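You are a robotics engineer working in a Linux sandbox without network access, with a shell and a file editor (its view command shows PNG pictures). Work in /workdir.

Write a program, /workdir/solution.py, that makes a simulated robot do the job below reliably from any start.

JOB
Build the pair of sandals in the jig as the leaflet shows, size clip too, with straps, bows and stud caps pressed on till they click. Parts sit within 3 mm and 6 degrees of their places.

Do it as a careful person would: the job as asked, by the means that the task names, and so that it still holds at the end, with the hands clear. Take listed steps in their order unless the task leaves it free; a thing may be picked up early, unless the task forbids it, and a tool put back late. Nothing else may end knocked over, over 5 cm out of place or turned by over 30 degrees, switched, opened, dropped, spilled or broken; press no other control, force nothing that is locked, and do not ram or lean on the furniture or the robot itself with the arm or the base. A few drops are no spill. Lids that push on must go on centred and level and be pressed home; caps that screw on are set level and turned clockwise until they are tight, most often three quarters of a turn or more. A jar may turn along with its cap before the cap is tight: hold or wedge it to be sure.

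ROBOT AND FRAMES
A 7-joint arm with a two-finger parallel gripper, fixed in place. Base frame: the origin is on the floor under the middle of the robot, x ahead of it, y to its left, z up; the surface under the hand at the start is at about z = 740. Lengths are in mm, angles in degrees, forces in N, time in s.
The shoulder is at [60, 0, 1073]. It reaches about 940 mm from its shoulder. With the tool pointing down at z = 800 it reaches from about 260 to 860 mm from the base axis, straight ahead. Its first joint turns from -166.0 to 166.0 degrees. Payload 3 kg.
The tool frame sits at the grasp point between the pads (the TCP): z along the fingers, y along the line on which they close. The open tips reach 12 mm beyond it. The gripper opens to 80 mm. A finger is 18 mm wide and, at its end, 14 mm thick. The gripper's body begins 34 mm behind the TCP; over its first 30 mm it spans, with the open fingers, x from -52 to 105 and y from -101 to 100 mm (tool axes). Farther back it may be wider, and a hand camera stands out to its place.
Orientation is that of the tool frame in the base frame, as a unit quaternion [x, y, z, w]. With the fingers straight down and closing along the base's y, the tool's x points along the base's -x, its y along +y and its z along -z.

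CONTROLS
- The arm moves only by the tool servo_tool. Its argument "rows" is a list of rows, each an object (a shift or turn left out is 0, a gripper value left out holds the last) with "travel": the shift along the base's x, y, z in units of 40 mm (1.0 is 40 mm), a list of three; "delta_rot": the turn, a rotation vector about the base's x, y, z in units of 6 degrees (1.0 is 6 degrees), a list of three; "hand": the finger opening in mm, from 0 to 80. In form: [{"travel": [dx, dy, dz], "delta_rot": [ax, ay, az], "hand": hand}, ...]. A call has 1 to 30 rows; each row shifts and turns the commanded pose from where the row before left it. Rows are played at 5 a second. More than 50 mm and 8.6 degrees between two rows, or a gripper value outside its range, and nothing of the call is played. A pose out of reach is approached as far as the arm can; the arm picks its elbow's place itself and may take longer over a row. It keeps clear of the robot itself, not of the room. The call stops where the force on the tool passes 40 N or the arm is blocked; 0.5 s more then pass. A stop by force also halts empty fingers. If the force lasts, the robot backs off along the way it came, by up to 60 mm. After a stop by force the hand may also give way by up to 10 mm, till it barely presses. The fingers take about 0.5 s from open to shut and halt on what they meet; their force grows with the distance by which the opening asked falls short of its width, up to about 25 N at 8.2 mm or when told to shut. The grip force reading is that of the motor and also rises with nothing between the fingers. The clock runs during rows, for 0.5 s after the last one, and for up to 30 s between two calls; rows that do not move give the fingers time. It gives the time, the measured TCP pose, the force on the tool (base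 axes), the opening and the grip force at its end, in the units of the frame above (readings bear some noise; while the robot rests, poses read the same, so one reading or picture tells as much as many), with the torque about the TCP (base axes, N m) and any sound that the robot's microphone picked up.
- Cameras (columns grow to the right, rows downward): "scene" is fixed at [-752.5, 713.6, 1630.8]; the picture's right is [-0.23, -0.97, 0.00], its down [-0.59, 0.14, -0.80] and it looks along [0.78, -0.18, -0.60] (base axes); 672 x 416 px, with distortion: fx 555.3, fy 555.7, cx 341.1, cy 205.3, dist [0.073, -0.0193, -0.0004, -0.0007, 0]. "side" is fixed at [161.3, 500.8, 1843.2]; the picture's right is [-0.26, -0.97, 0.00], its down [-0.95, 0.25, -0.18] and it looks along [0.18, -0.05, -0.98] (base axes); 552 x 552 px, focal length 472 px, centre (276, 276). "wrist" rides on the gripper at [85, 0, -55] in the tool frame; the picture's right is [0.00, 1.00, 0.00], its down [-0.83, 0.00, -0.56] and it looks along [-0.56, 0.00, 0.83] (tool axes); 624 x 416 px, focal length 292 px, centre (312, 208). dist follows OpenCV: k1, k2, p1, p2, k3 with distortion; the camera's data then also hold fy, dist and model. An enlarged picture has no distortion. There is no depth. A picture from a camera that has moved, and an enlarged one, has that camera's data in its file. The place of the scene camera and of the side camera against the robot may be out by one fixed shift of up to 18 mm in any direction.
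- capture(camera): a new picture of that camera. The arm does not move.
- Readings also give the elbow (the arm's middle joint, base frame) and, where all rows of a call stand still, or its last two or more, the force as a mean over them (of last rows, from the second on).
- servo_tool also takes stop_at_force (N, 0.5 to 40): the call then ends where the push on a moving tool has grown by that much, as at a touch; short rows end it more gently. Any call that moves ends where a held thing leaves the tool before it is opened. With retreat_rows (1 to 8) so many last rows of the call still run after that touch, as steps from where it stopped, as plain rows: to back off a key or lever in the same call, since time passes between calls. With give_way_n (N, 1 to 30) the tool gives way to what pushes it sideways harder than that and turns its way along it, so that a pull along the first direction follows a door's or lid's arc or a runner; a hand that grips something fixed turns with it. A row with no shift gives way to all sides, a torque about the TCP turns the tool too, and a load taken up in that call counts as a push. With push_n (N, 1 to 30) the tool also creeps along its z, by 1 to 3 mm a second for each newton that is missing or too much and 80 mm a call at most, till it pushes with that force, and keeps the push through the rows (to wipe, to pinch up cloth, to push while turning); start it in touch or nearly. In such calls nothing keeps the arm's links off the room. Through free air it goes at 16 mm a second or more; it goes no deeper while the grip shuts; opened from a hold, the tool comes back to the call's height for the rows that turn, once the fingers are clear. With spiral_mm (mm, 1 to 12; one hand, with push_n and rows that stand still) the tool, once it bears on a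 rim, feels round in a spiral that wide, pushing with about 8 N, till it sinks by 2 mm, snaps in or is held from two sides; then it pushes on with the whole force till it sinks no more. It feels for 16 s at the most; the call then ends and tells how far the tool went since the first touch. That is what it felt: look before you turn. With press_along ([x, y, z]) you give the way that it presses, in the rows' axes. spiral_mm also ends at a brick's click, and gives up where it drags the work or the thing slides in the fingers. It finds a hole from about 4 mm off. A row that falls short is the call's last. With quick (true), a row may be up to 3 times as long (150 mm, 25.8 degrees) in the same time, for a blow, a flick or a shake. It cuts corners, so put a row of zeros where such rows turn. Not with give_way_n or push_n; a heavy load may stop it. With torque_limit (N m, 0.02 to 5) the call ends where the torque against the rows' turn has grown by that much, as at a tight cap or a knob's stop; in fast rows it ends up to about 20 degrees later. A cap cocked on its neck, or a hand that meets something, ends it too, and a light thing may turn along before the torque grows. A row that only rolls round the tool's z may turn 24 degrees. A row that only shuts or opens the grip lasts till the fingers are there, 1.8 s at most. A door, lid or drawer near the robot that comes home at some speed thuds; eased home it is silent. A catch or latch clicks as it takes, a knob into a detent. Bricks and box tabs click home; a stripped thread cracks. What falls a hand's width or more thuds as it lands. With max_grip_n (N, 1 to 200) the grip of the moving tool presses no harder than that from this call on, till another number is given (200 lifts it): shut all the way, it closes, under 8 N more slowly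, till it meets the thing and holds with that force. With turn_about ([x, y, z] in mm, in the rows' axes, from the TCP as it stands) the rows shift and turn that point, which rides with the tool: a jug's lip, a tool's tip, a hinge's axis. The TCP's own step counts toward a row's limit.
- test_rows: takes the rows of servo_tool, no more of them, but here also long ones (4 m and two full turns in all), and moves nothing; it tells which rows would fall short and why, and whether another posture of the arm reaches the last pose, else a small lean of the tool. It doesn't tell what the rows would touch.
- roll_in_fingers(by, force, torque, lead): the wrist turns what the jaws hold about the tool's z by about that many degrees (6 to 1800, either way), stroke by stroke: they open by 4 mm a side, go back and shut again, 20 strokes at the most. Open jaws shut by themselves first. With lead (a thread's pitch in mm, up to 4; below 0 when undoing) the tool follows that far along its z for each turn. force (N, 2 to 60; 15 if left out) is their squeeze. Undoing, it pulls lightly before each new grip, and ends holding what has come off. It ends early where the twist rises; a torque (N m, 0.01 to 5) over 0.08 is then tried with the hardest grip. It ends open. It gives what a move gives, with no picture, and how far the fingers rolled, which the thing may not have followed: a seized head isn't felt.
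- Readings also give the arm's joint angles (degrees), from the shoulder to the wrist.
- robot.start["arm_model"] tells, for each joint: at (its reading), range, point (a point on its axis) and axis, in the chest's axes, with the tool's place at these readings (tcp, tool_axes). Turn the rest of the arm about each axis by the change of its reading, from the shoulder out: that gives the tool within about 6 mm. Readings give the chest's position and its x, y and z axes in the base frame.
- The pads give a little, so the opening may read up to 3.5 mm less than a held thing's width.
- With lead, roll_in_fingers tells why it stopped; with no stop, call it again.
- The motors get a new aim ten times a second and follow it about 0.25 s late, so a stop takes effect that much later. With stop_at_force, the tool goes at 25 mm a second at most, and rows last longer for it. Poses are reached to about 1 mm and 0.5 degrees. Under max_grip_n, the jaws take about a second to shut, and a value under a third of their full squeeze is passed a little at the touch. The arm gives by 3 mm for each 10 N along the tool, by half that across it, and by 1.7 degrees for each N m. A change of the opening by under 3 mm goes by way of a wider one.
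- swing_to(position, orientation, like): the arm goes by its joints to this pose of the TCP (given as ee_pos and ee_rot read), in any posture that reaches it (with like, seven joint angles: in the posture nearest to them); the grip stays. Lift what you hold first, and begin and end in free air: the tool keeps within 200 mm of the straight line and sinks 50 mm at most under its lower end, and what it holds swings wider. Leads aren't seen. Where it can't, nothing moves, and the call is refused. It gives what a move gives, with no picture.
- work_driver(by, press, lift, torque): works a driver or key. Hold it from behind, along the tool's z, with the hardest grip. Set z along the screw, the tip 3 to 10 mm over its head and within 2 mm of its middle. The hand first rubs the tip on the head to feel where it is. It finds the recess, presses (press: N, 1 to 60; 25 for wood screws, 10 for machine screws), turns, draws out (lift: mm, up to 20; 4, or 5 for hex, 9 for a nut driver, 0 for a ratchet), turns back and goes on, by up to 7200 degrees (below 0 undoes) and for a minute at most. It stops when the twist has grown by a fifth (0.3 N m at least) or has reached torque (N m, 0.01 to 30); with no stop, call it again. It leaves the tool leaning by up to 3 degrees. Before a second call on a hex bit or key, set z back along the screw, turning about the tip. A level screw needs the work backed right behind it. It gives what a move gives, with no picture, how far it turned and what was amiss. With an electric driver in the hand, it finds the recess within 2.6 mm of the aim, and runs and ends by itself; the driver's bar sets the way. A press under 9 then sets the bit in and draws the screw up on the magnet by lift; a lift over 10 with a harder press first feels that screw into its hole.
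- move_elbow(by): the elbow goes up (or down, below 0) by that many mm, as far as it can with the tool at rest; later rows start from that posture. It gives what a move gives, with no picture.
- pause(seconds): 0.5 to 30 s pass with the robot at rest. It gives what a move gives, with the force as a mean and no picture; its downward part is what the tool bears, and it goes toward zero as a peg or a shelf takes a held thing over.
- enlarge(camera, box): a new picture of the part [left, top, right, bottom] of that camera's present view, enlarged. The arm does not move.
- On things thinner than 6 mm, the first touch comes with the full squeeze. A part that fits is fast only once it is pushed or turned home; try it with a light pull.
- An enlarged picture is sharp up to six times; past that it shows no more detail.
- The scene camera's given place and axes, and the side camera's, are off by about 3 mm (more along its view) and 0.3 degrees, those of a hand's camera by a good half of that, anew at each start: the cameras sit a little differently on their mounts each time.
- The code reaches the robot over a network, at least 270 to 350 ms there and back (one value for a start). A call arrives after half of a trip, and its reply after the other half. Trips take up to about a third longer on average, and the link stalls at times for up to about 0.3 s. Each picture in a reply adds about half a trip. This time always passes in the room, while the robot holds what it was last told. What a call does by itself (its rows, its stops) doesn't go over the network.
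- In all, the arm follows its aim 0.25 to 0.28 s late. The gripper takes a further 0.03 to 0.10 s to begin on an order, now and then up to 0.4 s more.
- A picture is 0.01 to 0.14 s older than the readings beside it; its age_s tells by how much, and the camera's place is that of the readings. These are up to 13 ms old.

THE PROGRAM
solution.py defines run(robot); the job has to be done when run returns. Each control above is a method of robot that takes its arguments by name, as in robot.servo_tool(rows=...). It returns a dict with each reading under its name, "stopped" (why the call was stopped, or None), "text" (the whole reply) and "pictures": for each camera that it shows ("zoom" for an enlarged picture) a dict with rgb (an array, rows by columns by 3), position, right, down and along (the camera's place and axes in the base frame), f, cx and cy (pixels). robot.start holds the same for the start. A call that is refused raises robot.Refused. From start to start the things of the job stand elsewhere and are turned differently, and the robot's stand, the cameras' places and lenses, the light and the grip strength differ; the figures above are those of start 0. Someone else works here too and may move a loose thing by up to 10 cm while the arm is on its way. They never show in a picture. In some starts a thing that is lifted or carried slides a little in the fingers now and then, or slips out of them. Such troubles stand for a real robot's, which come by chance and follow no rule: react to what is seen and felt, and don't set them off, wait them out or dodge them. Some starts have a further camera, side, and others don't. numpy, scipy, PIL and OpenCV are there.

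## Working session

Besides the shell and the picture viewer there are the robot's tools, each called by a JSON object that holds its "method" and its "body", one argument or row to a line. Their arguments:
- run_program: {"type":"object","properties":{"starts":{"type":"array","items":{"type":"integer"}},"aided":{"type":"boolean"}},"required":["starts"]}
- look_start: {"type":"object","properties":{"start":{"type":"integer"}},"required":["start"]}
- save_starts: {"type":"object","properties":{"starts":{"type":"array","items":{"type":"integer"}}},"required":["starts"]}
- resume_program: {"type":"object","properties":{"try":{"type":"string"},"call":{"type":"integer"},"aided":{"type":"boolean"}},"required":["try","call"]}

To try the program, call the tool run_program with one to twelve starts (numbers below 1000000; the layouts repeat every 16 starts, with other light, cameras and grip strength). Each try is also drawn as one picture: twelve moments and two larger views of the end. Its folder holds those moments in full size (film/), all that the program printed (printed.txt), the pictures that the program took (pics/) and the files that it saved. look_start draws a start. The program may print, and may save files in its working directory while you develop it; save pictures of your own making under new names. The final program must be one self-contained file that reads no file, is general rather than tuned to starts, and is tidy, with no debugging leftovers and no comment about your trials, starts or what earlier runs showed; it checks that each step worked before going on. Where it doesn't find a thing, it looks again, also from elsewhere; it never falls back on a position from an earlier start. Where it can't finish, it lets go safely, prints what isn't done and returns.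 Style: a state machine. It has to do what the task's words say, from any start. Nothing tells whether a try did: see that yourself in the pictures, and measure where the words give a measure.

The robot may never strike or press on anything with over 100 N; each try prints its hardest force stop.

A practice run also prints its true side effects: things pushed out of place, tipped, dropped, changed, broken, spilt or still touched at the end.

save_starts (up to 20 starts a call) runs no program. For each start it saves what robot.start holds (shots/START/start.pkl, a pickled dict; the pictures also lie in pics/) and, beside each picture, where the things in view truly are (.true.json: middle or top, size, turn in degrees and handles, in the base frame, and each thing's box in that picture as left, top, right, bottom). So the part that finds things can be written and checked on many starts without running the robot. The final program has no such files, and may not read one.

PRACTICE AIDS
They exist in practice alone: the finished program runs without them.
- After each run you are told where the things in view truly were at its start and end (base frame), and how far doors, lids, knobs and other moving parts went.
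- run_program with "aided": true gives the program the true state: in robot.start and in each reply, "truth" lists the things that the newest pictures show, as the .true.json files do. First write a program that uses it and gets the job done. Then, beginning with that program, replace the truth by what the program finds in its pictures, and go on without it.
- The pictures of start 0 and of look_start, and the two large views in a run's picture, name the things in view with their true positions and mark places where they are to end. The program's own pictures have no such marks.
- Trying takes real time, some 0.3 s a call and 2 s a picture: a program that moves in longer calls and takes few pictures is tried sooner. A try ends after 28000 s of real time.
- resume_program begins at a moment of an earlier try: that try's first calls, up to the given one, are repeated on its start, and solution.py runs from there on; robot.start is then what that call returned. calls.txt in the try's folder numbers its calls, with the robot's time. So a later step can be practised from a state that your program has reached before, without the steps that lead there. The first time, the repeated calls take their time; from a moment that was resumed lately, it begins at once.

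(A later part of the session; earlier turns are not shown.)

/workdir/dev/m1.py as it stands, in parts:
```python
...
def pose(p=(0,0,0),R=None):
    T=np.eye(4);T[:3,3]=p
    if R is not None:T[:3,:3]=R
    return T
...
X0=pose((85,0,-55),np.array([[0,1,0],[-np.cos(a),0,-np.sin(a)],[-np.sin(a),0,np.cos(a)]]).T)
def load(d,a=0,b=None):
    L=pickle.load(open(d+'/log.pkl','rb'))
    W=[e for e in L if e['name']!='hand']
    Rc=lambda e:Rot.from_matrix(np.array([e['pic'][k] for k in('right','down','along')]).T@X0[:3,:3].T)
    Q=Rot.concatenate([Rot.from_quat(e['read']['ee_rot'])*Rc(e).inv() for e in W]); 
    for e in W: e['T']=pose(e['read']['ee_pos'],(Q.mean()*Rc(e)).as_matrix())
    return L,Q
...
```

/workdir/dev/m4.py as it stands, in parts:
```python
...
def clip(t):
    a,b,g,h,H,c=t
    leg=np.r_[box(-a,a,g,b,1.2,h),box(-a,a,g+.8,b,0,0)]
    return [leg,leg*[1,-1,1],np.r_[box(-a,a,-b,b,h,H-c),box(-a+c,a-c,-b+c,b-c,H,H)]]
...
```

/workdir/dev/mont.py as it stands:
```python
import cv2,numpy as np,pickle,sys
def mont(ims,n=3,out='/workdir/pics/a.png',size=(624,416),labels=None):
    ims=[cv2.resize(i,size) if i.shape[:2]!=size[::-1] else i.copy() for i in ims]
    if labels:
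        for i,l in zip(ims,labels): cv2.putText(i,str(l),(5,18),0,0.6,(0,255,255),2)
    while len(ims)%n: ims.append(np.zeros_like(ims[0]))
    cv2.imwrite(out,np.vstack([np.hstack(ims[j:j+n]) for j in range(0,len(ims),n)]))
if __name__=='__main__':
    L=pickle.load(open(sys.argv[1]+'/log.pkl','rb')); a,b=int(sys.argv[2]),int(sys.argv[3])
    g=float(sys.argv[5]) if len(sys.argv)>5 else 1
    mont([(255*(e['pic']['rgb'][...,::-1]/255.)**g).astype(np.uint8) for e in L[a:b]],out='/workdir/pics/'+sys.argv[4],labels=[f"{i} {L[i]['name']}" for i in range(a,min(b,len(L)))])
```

View /workdir/pics/a.png

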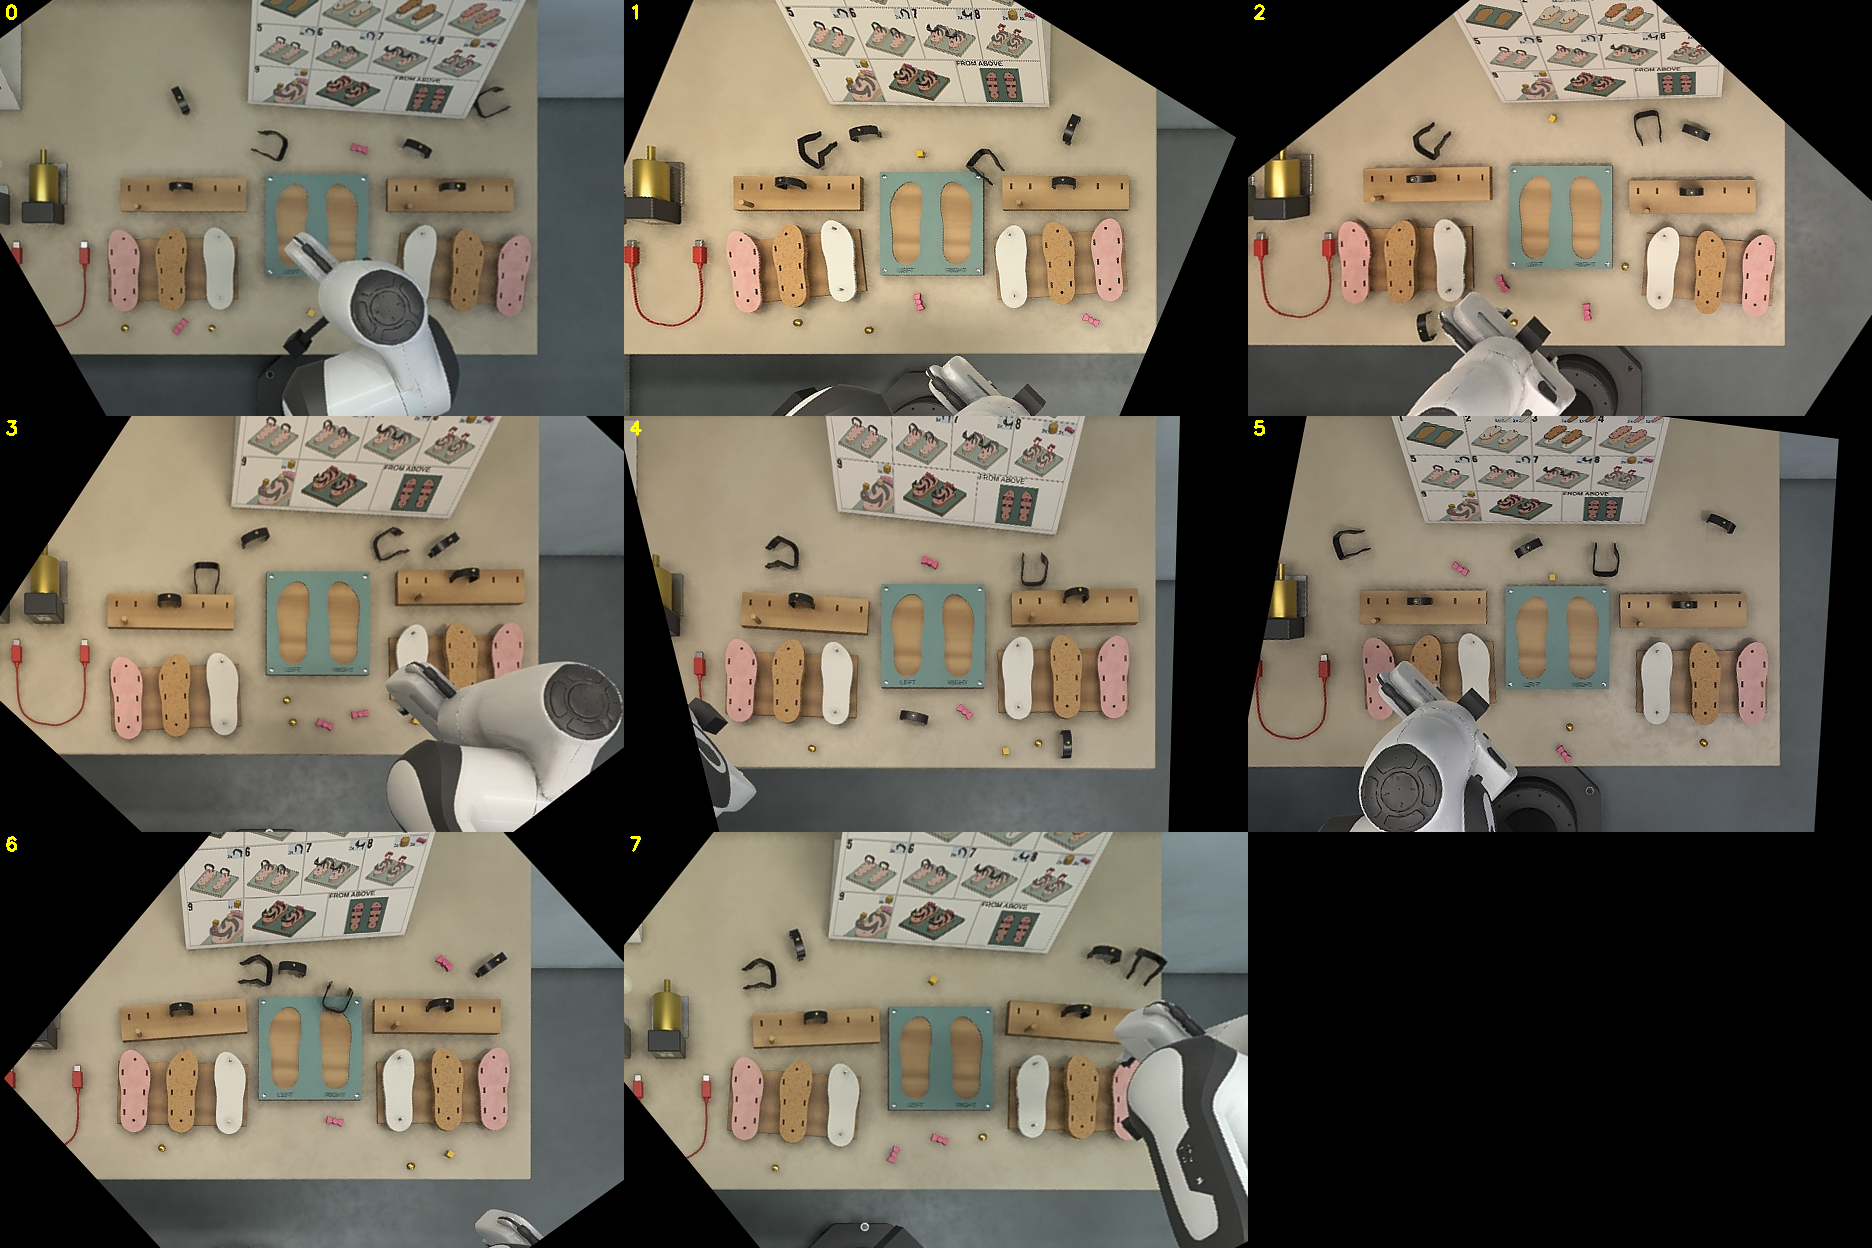

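View /workdir/pics/b.png

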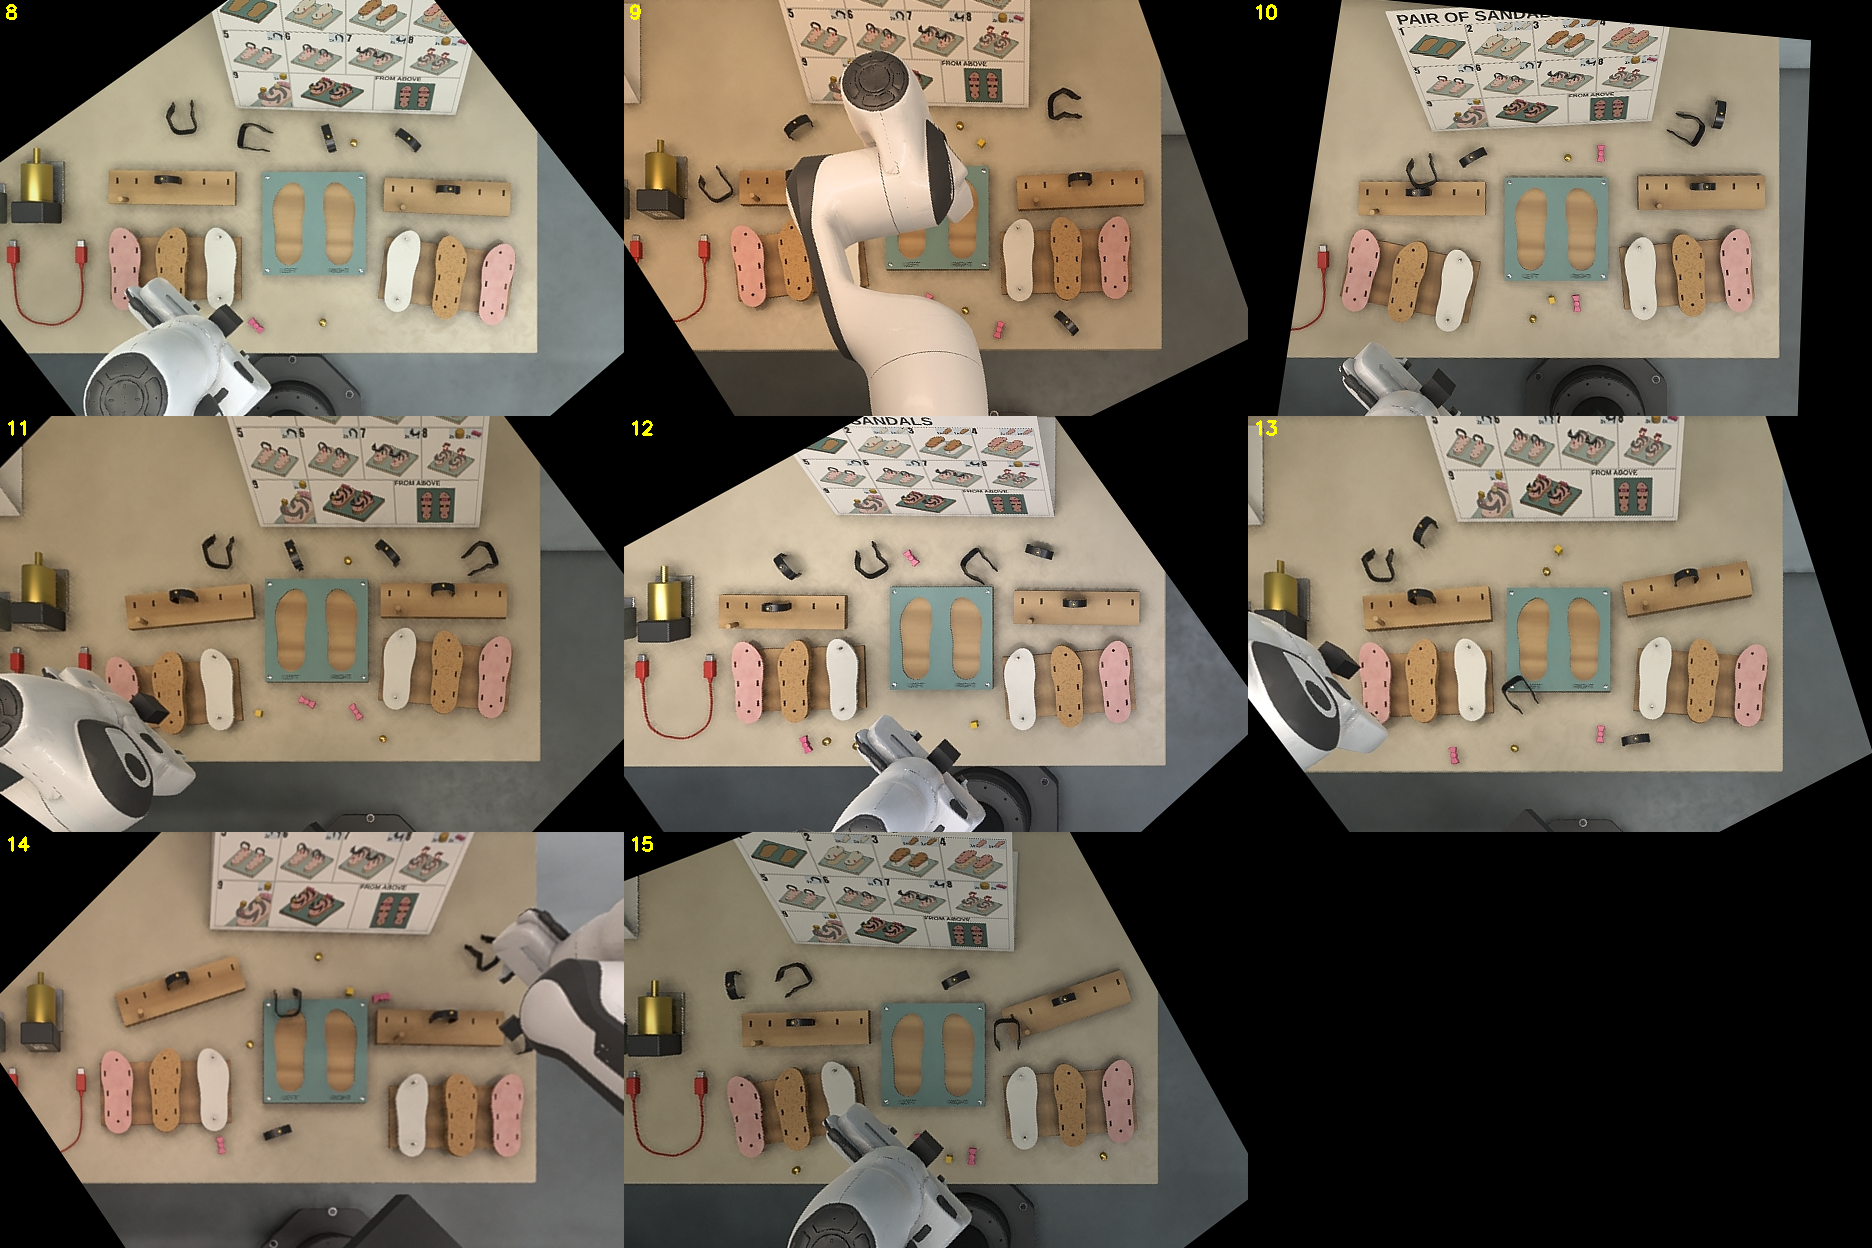

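```bash
cd /workdir
python3 - <<'E'
import sys;sys.path.insert(0,'dev')
from m1 import *
for s in range(16):
    st=pickle.load(open(f'shots/{s}/start.pkl','rb'));p=st['pictures']['wrist']
    T=pose(st['ee_pos'],Rot.from_quat(st['ee_rot']).as_matrix());C=pose(p['position'],np.array([p[k] for k in('right','down','along')]).T)
    X=np.linalg.inv(T)@C
    print(s,X[:3,3],np.degrees(Rot.from_matrix(X[:3,:3]@X0[:3,:3].T).as_rotvec()),{k:v for k,v in p.items() if k not in('rgb','position','right','down','along')},p['rgb'].shape)
for s in [0,1,6,9,10,13,14,15]:
    L,Q=load(f'runs/009_start{s}');q=np.degrees(Q.as_rotvec())
    d=np.array([e['pic']['position']-(e['T']@X0)[:3,3] for e in L])
    print(s,q.mean(0),q.std(0),d.mean(0),d.std(0))
print(L[-1]['read']); print({k:v for k,v in L[-1]['pic'].items() if k!='rgb'})
E
python3 dev/mont.py runs/008_start3 0 12 a.png; cat runs/008_start3/printed.txt | grep -n -i -B2 -A2 "snap\|pop" | cut -c1-220 | head -70
```

```text
0 [ 85.9   0.5 -54.8] [ 0.09 -0.05 -0.01] {'f': 292.0, 'cx': 312.0, 'cy': 208.0, 'age_s': 0.039} (416, 624, 3)
1 [ 84.2   0.6 -54.7] [ 0.1  -0.05  0.02] {'f': 292.0, 'cx': 312.0, 'cy': 208.0, 'age_s': 0.049} (416, 624, 3)
2 [ 84.7  -1.  -54.6] [ 0.    0.04 -0.12] {'f': 292.0, 'cx': 312.0, 'cy': 208.0, 'age_s': 0.043} (416, 624, 3)
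3 [ 85.   -1.2 -54.7] [-0.02 -0.06 -0.07] {'f': 292.0, 'cx': 312.0, 'cy': 208.0, 'age_s': 0.031} (416, 624, 3)
4 [ 85.5   1.  -54.6] [ 0.04 -0.08  0.02] {'f': 292.0, 'cx': 312.0, 'cy': 208.0, 'age_s': 0.033} (416, 624, 3)
5 [ 83.7  -0.2 -54.4] [-0.01  0.05 -0.11] {'f': 292.0, 'cx': 312.0, 'cy': 208.0, 'age_s': 0.109} (416, 624, 3)
6 [ 83.8  -0.5 -54.3] [-0.01  0.02  0.12] {'f': 292.0, 'cx': 312.0, 'cy': 208.0, 'age_s': 0.033} (416, 624, 3)
7 [ 85.8   1.1 -54.6] [ 0.05 -0.01  0.02] {'f': 292.0, 'cx': 312.0, 'cy': 208.0, 'age_s': 0.119} (416, 624, 3)
8 [ 84.5   0.8 -54.8] [0.01 0.04 0.08] {'f': 292.0, 'cx': 312.0, 'cy': 208.0, 'age_s': 0.028} (416, 624, 3)
9 [ 86.5   0.  -54.4] [ 0.04 -0.07  0.06] {'f': 292.0, 'cx': 312.0, 'cy': 208.0, 'age_s': 0.107} (416, 624, 3)
10 [ 84.1    1.11 -54.8 ] [-0.08  0.06 -0.14] {'f': 292.0, 'cx': 312.0, 'cy': 208.0, 'age_s': 0.042} (416, 624, 3)
11 [ 85.8  -0.5 -55. ] [-0.1  -0.02 -0.04] {'f': 292.0, 'cx': 312.0, 'cy': 208.0, 'age_s': 0.049} (416, 624, 3)
12 [ 84.2   0.4 -54.4] [ 0.06 -0.1  -0.01] {'f': 292.0, 'cx': 312.0, 'cy': 208.0, 'age_s': 0.055} (416, 624, 3)
13 [ 84.5  -0.2 -54.8] [-0.02 -0.03  0.  ] {'f': 292.0, 'cx': 312.0, 'cy': 208.0, 'age_s': 0.014} (416, 624, 3)
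14 [ 84.4  -1.  -54.6] [ 0.08 -0.04 -0.03] {'f': 292.0, 'cx': 312.0, 'cy': 208.0, 'age_s': 0.032} (416, 624, 3)
15 [ 84.1  -1.  -54.5] [-0.02 -0.04 -0.02] {'f': 292.0, 'cx': 312.0, 'cy': 208.0, 'age_s': 0.078} (416, 624, 3)
0 [0.12 0.09 0.  ] [0.04 0.07 0.06] [-1.    0.66 -0.27] [0.11 0.23 0.08]
1 [0.08 0.05 0.  ] [0.08 0.07 0.05] [ 0.92  0.58 -0.28] [0.17 0.17 0.13]
6 [-0.   -0.01  0.11] [0.04 0.05 0.04] [ 0.93 -0.78 -0.43] [0.19 0.15 0.13]
9 [0.05 0.07 0.05] [0.05 0.07 0.07] [-1.24 -0.26 -0.24] [0.32 0.24 0.2 ]
10 [-0.07 -0.01 -0.08] [0.06 0.07 0.06] [ 0.87  1.04 -0.34] [0.22 0.15 0.18]
13 [-0.05  0.04 -0.04] [0.05 0.08 0.06] [ 0.55 -0.74 -0.34] [0.29 0.24 0.25]
14 [ 0.06  0.02 -0.1 ] [0.06 0.05 0.03] [ 0.84 -1.28 -0.42] [0.22 0.19 0.23]
15 [-0.03  0.04 -0.  ] [0.05 0.06 0.03] [ 0.97 -1.   -0.3 ] [0.27 0.18 0.17]
{'stopped': None, 'text': "clock: 26.2\nee_pos: [589.7, 491.0, 964.7]\nee_rot: [-0.38, 0.921, 0.035, 0.08]\nwrist_force: [1.0, 0.1, 0.1]\nft_torque: [-0.01, 0.01, -0.02]\ngrip_width: 80.2\ngrasp_force: 0.1\njoint angles: [42.8, 31.4, 0.0, 92.6, 0.8, 46.0, -2.6]\nelbow: [236.3, 157.2, 1299.4]\njoints allow a turn about the tool's z of: [140.0, -230.0]\nchest position: [0.2, 0.1, 1072.9]\nchest axes: [[1.0, -0.0001, 0.0], [0.0001, 1.0, -0.0001], [0.0, 0.0001, 1.0]]", 'clock': 26.2, 'ee_pos': [589.7, 491.0, 964.7], 'ee_rot': [-0.38, 0.921, 0.035, 0.08], 'wrist_force': [1.0, 0.1, 0.1], 'ft_torque': [-0.01, 0.01, -0.02], 'grip_width': 80.2, 'grasp_force': 0.1, 'joint angles': [42.8, 31.4, 0.0, 92.6, 0.8, 46.0, -2.6], 'elbow': [236.3, 157.2, 1299.4], "joints allow a turn about the tool's z of": [140.0, -230.0], 'chest position': [0.2, 0.1, 1072.9], 'chest axes': [[1.0, -0.0001, 0.0], [0.0001, 1.0, -0.0001], [0.0, 0.0001, 1.0]], 'truth': [{'name': 'rubber outsole', 'centre':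 [524.0, 241.0, 772.0], 'size': [58.0, 155.0, 24.0], 'yaw': -41.0, 'tilt': 0, 'foot_top_z': [760.0, 784.0]}, {'name': 'cork midsole', 'centre': [219.0, 544.0, 766.0], 'size': [58.0, 155.0, 12.0], 'yaw': -36.0, 'tilt': 0, 'foot_top_z': [760.0, 772.0]}, {'name': 'pink footbed', 'centre': [660.0, 123.0, 762.0], 'size': [58.0, 155.0, 5.0], 'yaw': -41.0, 'tilt': 0, 'foot_top_z': [760.0, 765.0]}, {'name': 'rubber outsole', 'centre': [291.0, 491.0, 772.0], 'size': [58.0, 155.0, 24.0], 'yaw': -36.0, 'tilt': 0, 'foot_top_z': [760.0, 784.0]}, {'name': 'cork midsole', 'centre': [592.0, 182.0, 766.0], 'size': [58.0, 155.0, 12.0], 'yaw': -41.0, 'tilt': 0, 'foot_top_z': [760.0, 772.0]}, {'name': 'pink footbed', 'centre': [146.0, 597.0, 762.0], 'size': [58.0, 155.0, 5.0], 'yaw': -36.0, 'tilt': 0, 'foot_top_z': [760.0, 765.0]}, {'name': 'size clip', 'centre': [354.0, 270.0, 747.0], 'size': [12.0, 11.0, 14.0], 'yaw': -143.0, 'tilt': 0, 'foot_top_z': [740.0, 754.0]}, {'name': 'heel strap', 'centre': [384.0, 721.0, 748.0], 'size': [48.0, 44.0, 51.0], 'yaw': 78.0, 'tilt': 49, 'foot_top_z': [714.0, 781.0]}, {'name': 'instep strap', 'centre': [345.0, 648.0, 774.0], 'size': [45.0, 14.0, 56.0], 'yaw': -44.0, 'tilt': 0, 'foot_top_z': [746.0, 802.0]}, {'name': 'toe strap', 'centre': [304.0, 788.0, 762.0], 'size': [53.0, 16.0, 44.0], 'yaw': -127.0, 'tilt': 0, 'foot_top_z': [740.0, 784.0]}, {'name': 'pink bow', 'centre': [335.0, 333.0, 745.0], 'size': [32.0, 15.0, 11.0], 'yaw': -127.0, 'tilt': 0, 'foot_top_z': [740.0, 751.0]}, {'name': 'gold stud cap', 'centre': [130.0, 462.0, 746.0], 'size': [14.0, 14.0, 12.0], 'yaw': 32.0, 'tilt': 0, 'foot_top_z': [740.0, 751.0]}, {'name': 'heel strap', 'centre': [600.0, 358.0, 756.0], 'size': [48.0, 44.0, 51.0], 'yaw': 139.0, 'tilt': 31, 'foot_top_z': [723.0, 789.0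]}, {'name': 'instep strap', 'centre': [721.0, 331.0, 774.0], 'size': [45.0, 14.0, 56.0], 'yaw': -27.0, 'tilt': 0, 'foot_top_z': [746.0, 802.0]}, {'name': 'toe strap', 'centre': [605.0, 500.0, 762.0], 'size': [53.0, 16.0, 44.0], 'yaw': 161.0, 'tilt': 0, 'foot_top_z': [740.0, 784.0]}, {'name': 'pink bow', 'centre': [387.0, 242.0, 745.0], 'size': [32.0, 15.0, 11.0], 'yaw': -140.0, 'tilt': 0, 'foot_top_z': [740.0, 751.0]}]}
{'position': array([ 524.2,  424.4, 1003.6]), 'right': array([-0.71,  0.71,  0.  ]), 'down': array([0.51, 0.5 , 0.7 ]), 'along': array([ 0.49,  0.49, -0.72]), 'f': 446.5, 'cx': 313.5, 'cy': 174.4, 'age_s': 0.088}
```

View /workdir/pics/a.png

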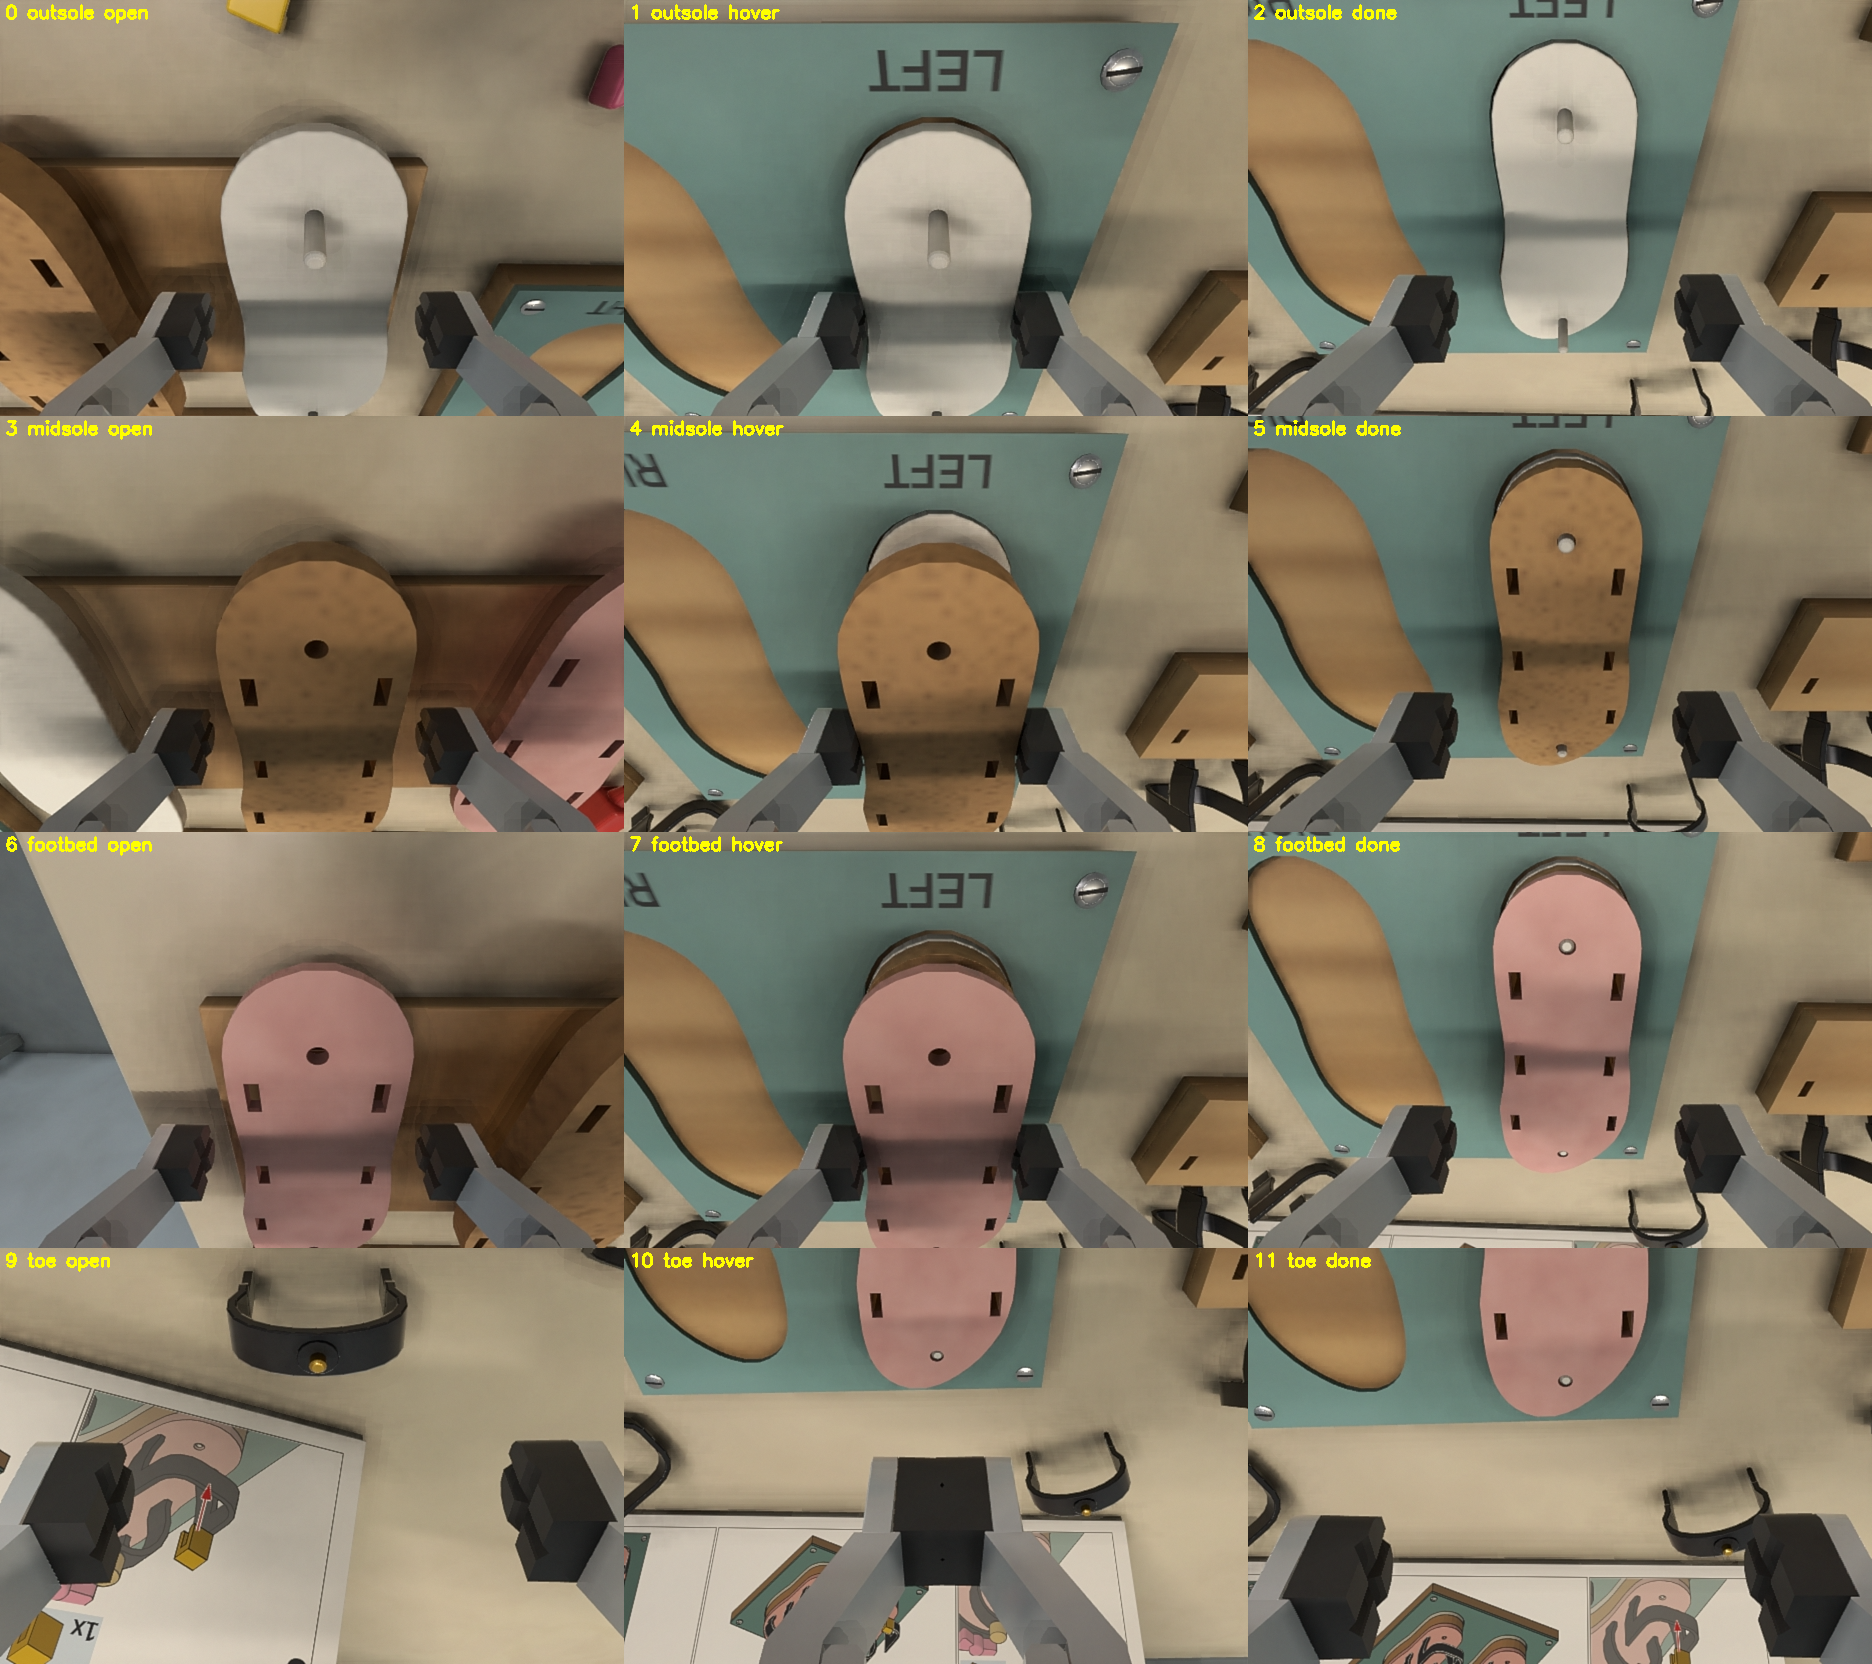

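```bash
cd /workdir && python3 - <<'E'
import sys;sys.path.insert(0,'dev')
import pickle,numpy as np,cv2
from mont import mont
ims=[];ims2=[]
for d in ['009_start0','009_start1','009_start9','009_start14','009_start15','008_start3']:
    L=pickle.load(open(f'runs/{d}/log.pkl','rb'))
    L=[e for e in L if e['name'] not in('leaflet','scan')]
    px=np.concatenate([cv2.GaussianBlur(e['pic']['rgb'].astype('f'),(0,0),.8)[:290].reshape(-1,3) for e in L])
    t=cv2.threshold(px[:,0].astype(np.uint8),0,1,cv2.THRESH_OTSU)[0];tab=np.median(px[px[:,0]>t],0)
    if '008' in d: tab=np.array([175,163,137.])
    print(d,t,tab)
    q=px/tab+.05;a=np.log(q[:,0]/q[:,1]);b=np.log(q[:,2]/q[:,1]);g=q[:,1]-.05
    for out,u,v,gx,gy in((ims,(b+1.4)*300,(0.8-a)*300,[(x,(x+1.4)*300) for x in np.arange(-1.4,.7,.2)],[(x,(.8-x)*300) for x in np.arange(-.4,.9,.2)]),(ims2,(b-a+1.4)*300,(1.38-g)*300,[(x,(x+1.4)*300) for x in np.arange(-1.4,.7,.2)],[(x,(1.38-x)*300) for x in np.arange(0,1.4,.2)])):
        u=u.clip(0,623).astype(int);v=v.clip(0,415).astype(int);k=v*624+u;n=np.bincount(k,minlength=416*624)
        c=np.stack([np.bincount(k,px[:,i],416*624) for i in(2,1,0)],1)/np.maximum(n,1)[:,None];w=np.clip(np.log1p(n)/5,0,1)[:,None]
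        im=(c*w+255*(1-w)).reshape(416,624,3).astype(np.uint8)
        for x,p in gx: cv2.line(im,(int(p),0),(int(p),415),(200,150,150),1);cv2.putText(im,'%.1f'%x,(int(p),410),0,.4,(255,0,0))
        for x,p in gy: cv2.line(im,(0,int(p)),(623,int(p)),(200,150,150),1);cv2.putText(im,'%.1f'%x,(0,int(p)),0,.4,(255,0,0))
        out.append(im)
mont(ims+ims2[1:2]+ims2[3:4]+ims2[5:],3)
E
python3 dev/mont.py runs/008_start3 12 24 b.png; grep -n "heard\|snap\|pop" runs/008_start3/*.txt | cut -c1-200 | head -20
```

```text
009_start0 114.0 [150.18643  133.60304  111.487335]
009_start1 152.0 [200.36832 175.21805 138.63766]
009_start9 126.0 [166.2564  147.14523 113.88041]
009_start14 109.0 [143.4024   124.200806 103.05002 ]
009_start15 103.0 [135.86852 123.64142 104.08775]
008_start3 113.0 [175. 163. 137.]
runs/008_start3/out.txt:49:z1.4 F[-0.5 -0.5  2.1]  | z0.3 F[-0.7 -0.5  3.2] {'heard': 'snap'} | z0.3 F[-1.1 -1.2  5. ]  | z0.3 F[-1.4 -2.3  6.8]  | z0.3 F[-1.8 -2.8  8.7]  | z0.3 F[-2.6 -3.8 10.6]  | 
runs/008_start3/out.txt:89:z4.5 F[-0.3 -0.3  3.8]  | z1.6 F[-0.3  0.7  1.8]  | z0.9 F[-0.7 -0.   3.2] {'heard': 'snap'} | z0.8 F[-0.8 -0.8  4.6]  | z0.8 F[ 0.3 -0.8  6. ]  | z0.8 F[ 0.1 -0.8  8.1]  | 
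```

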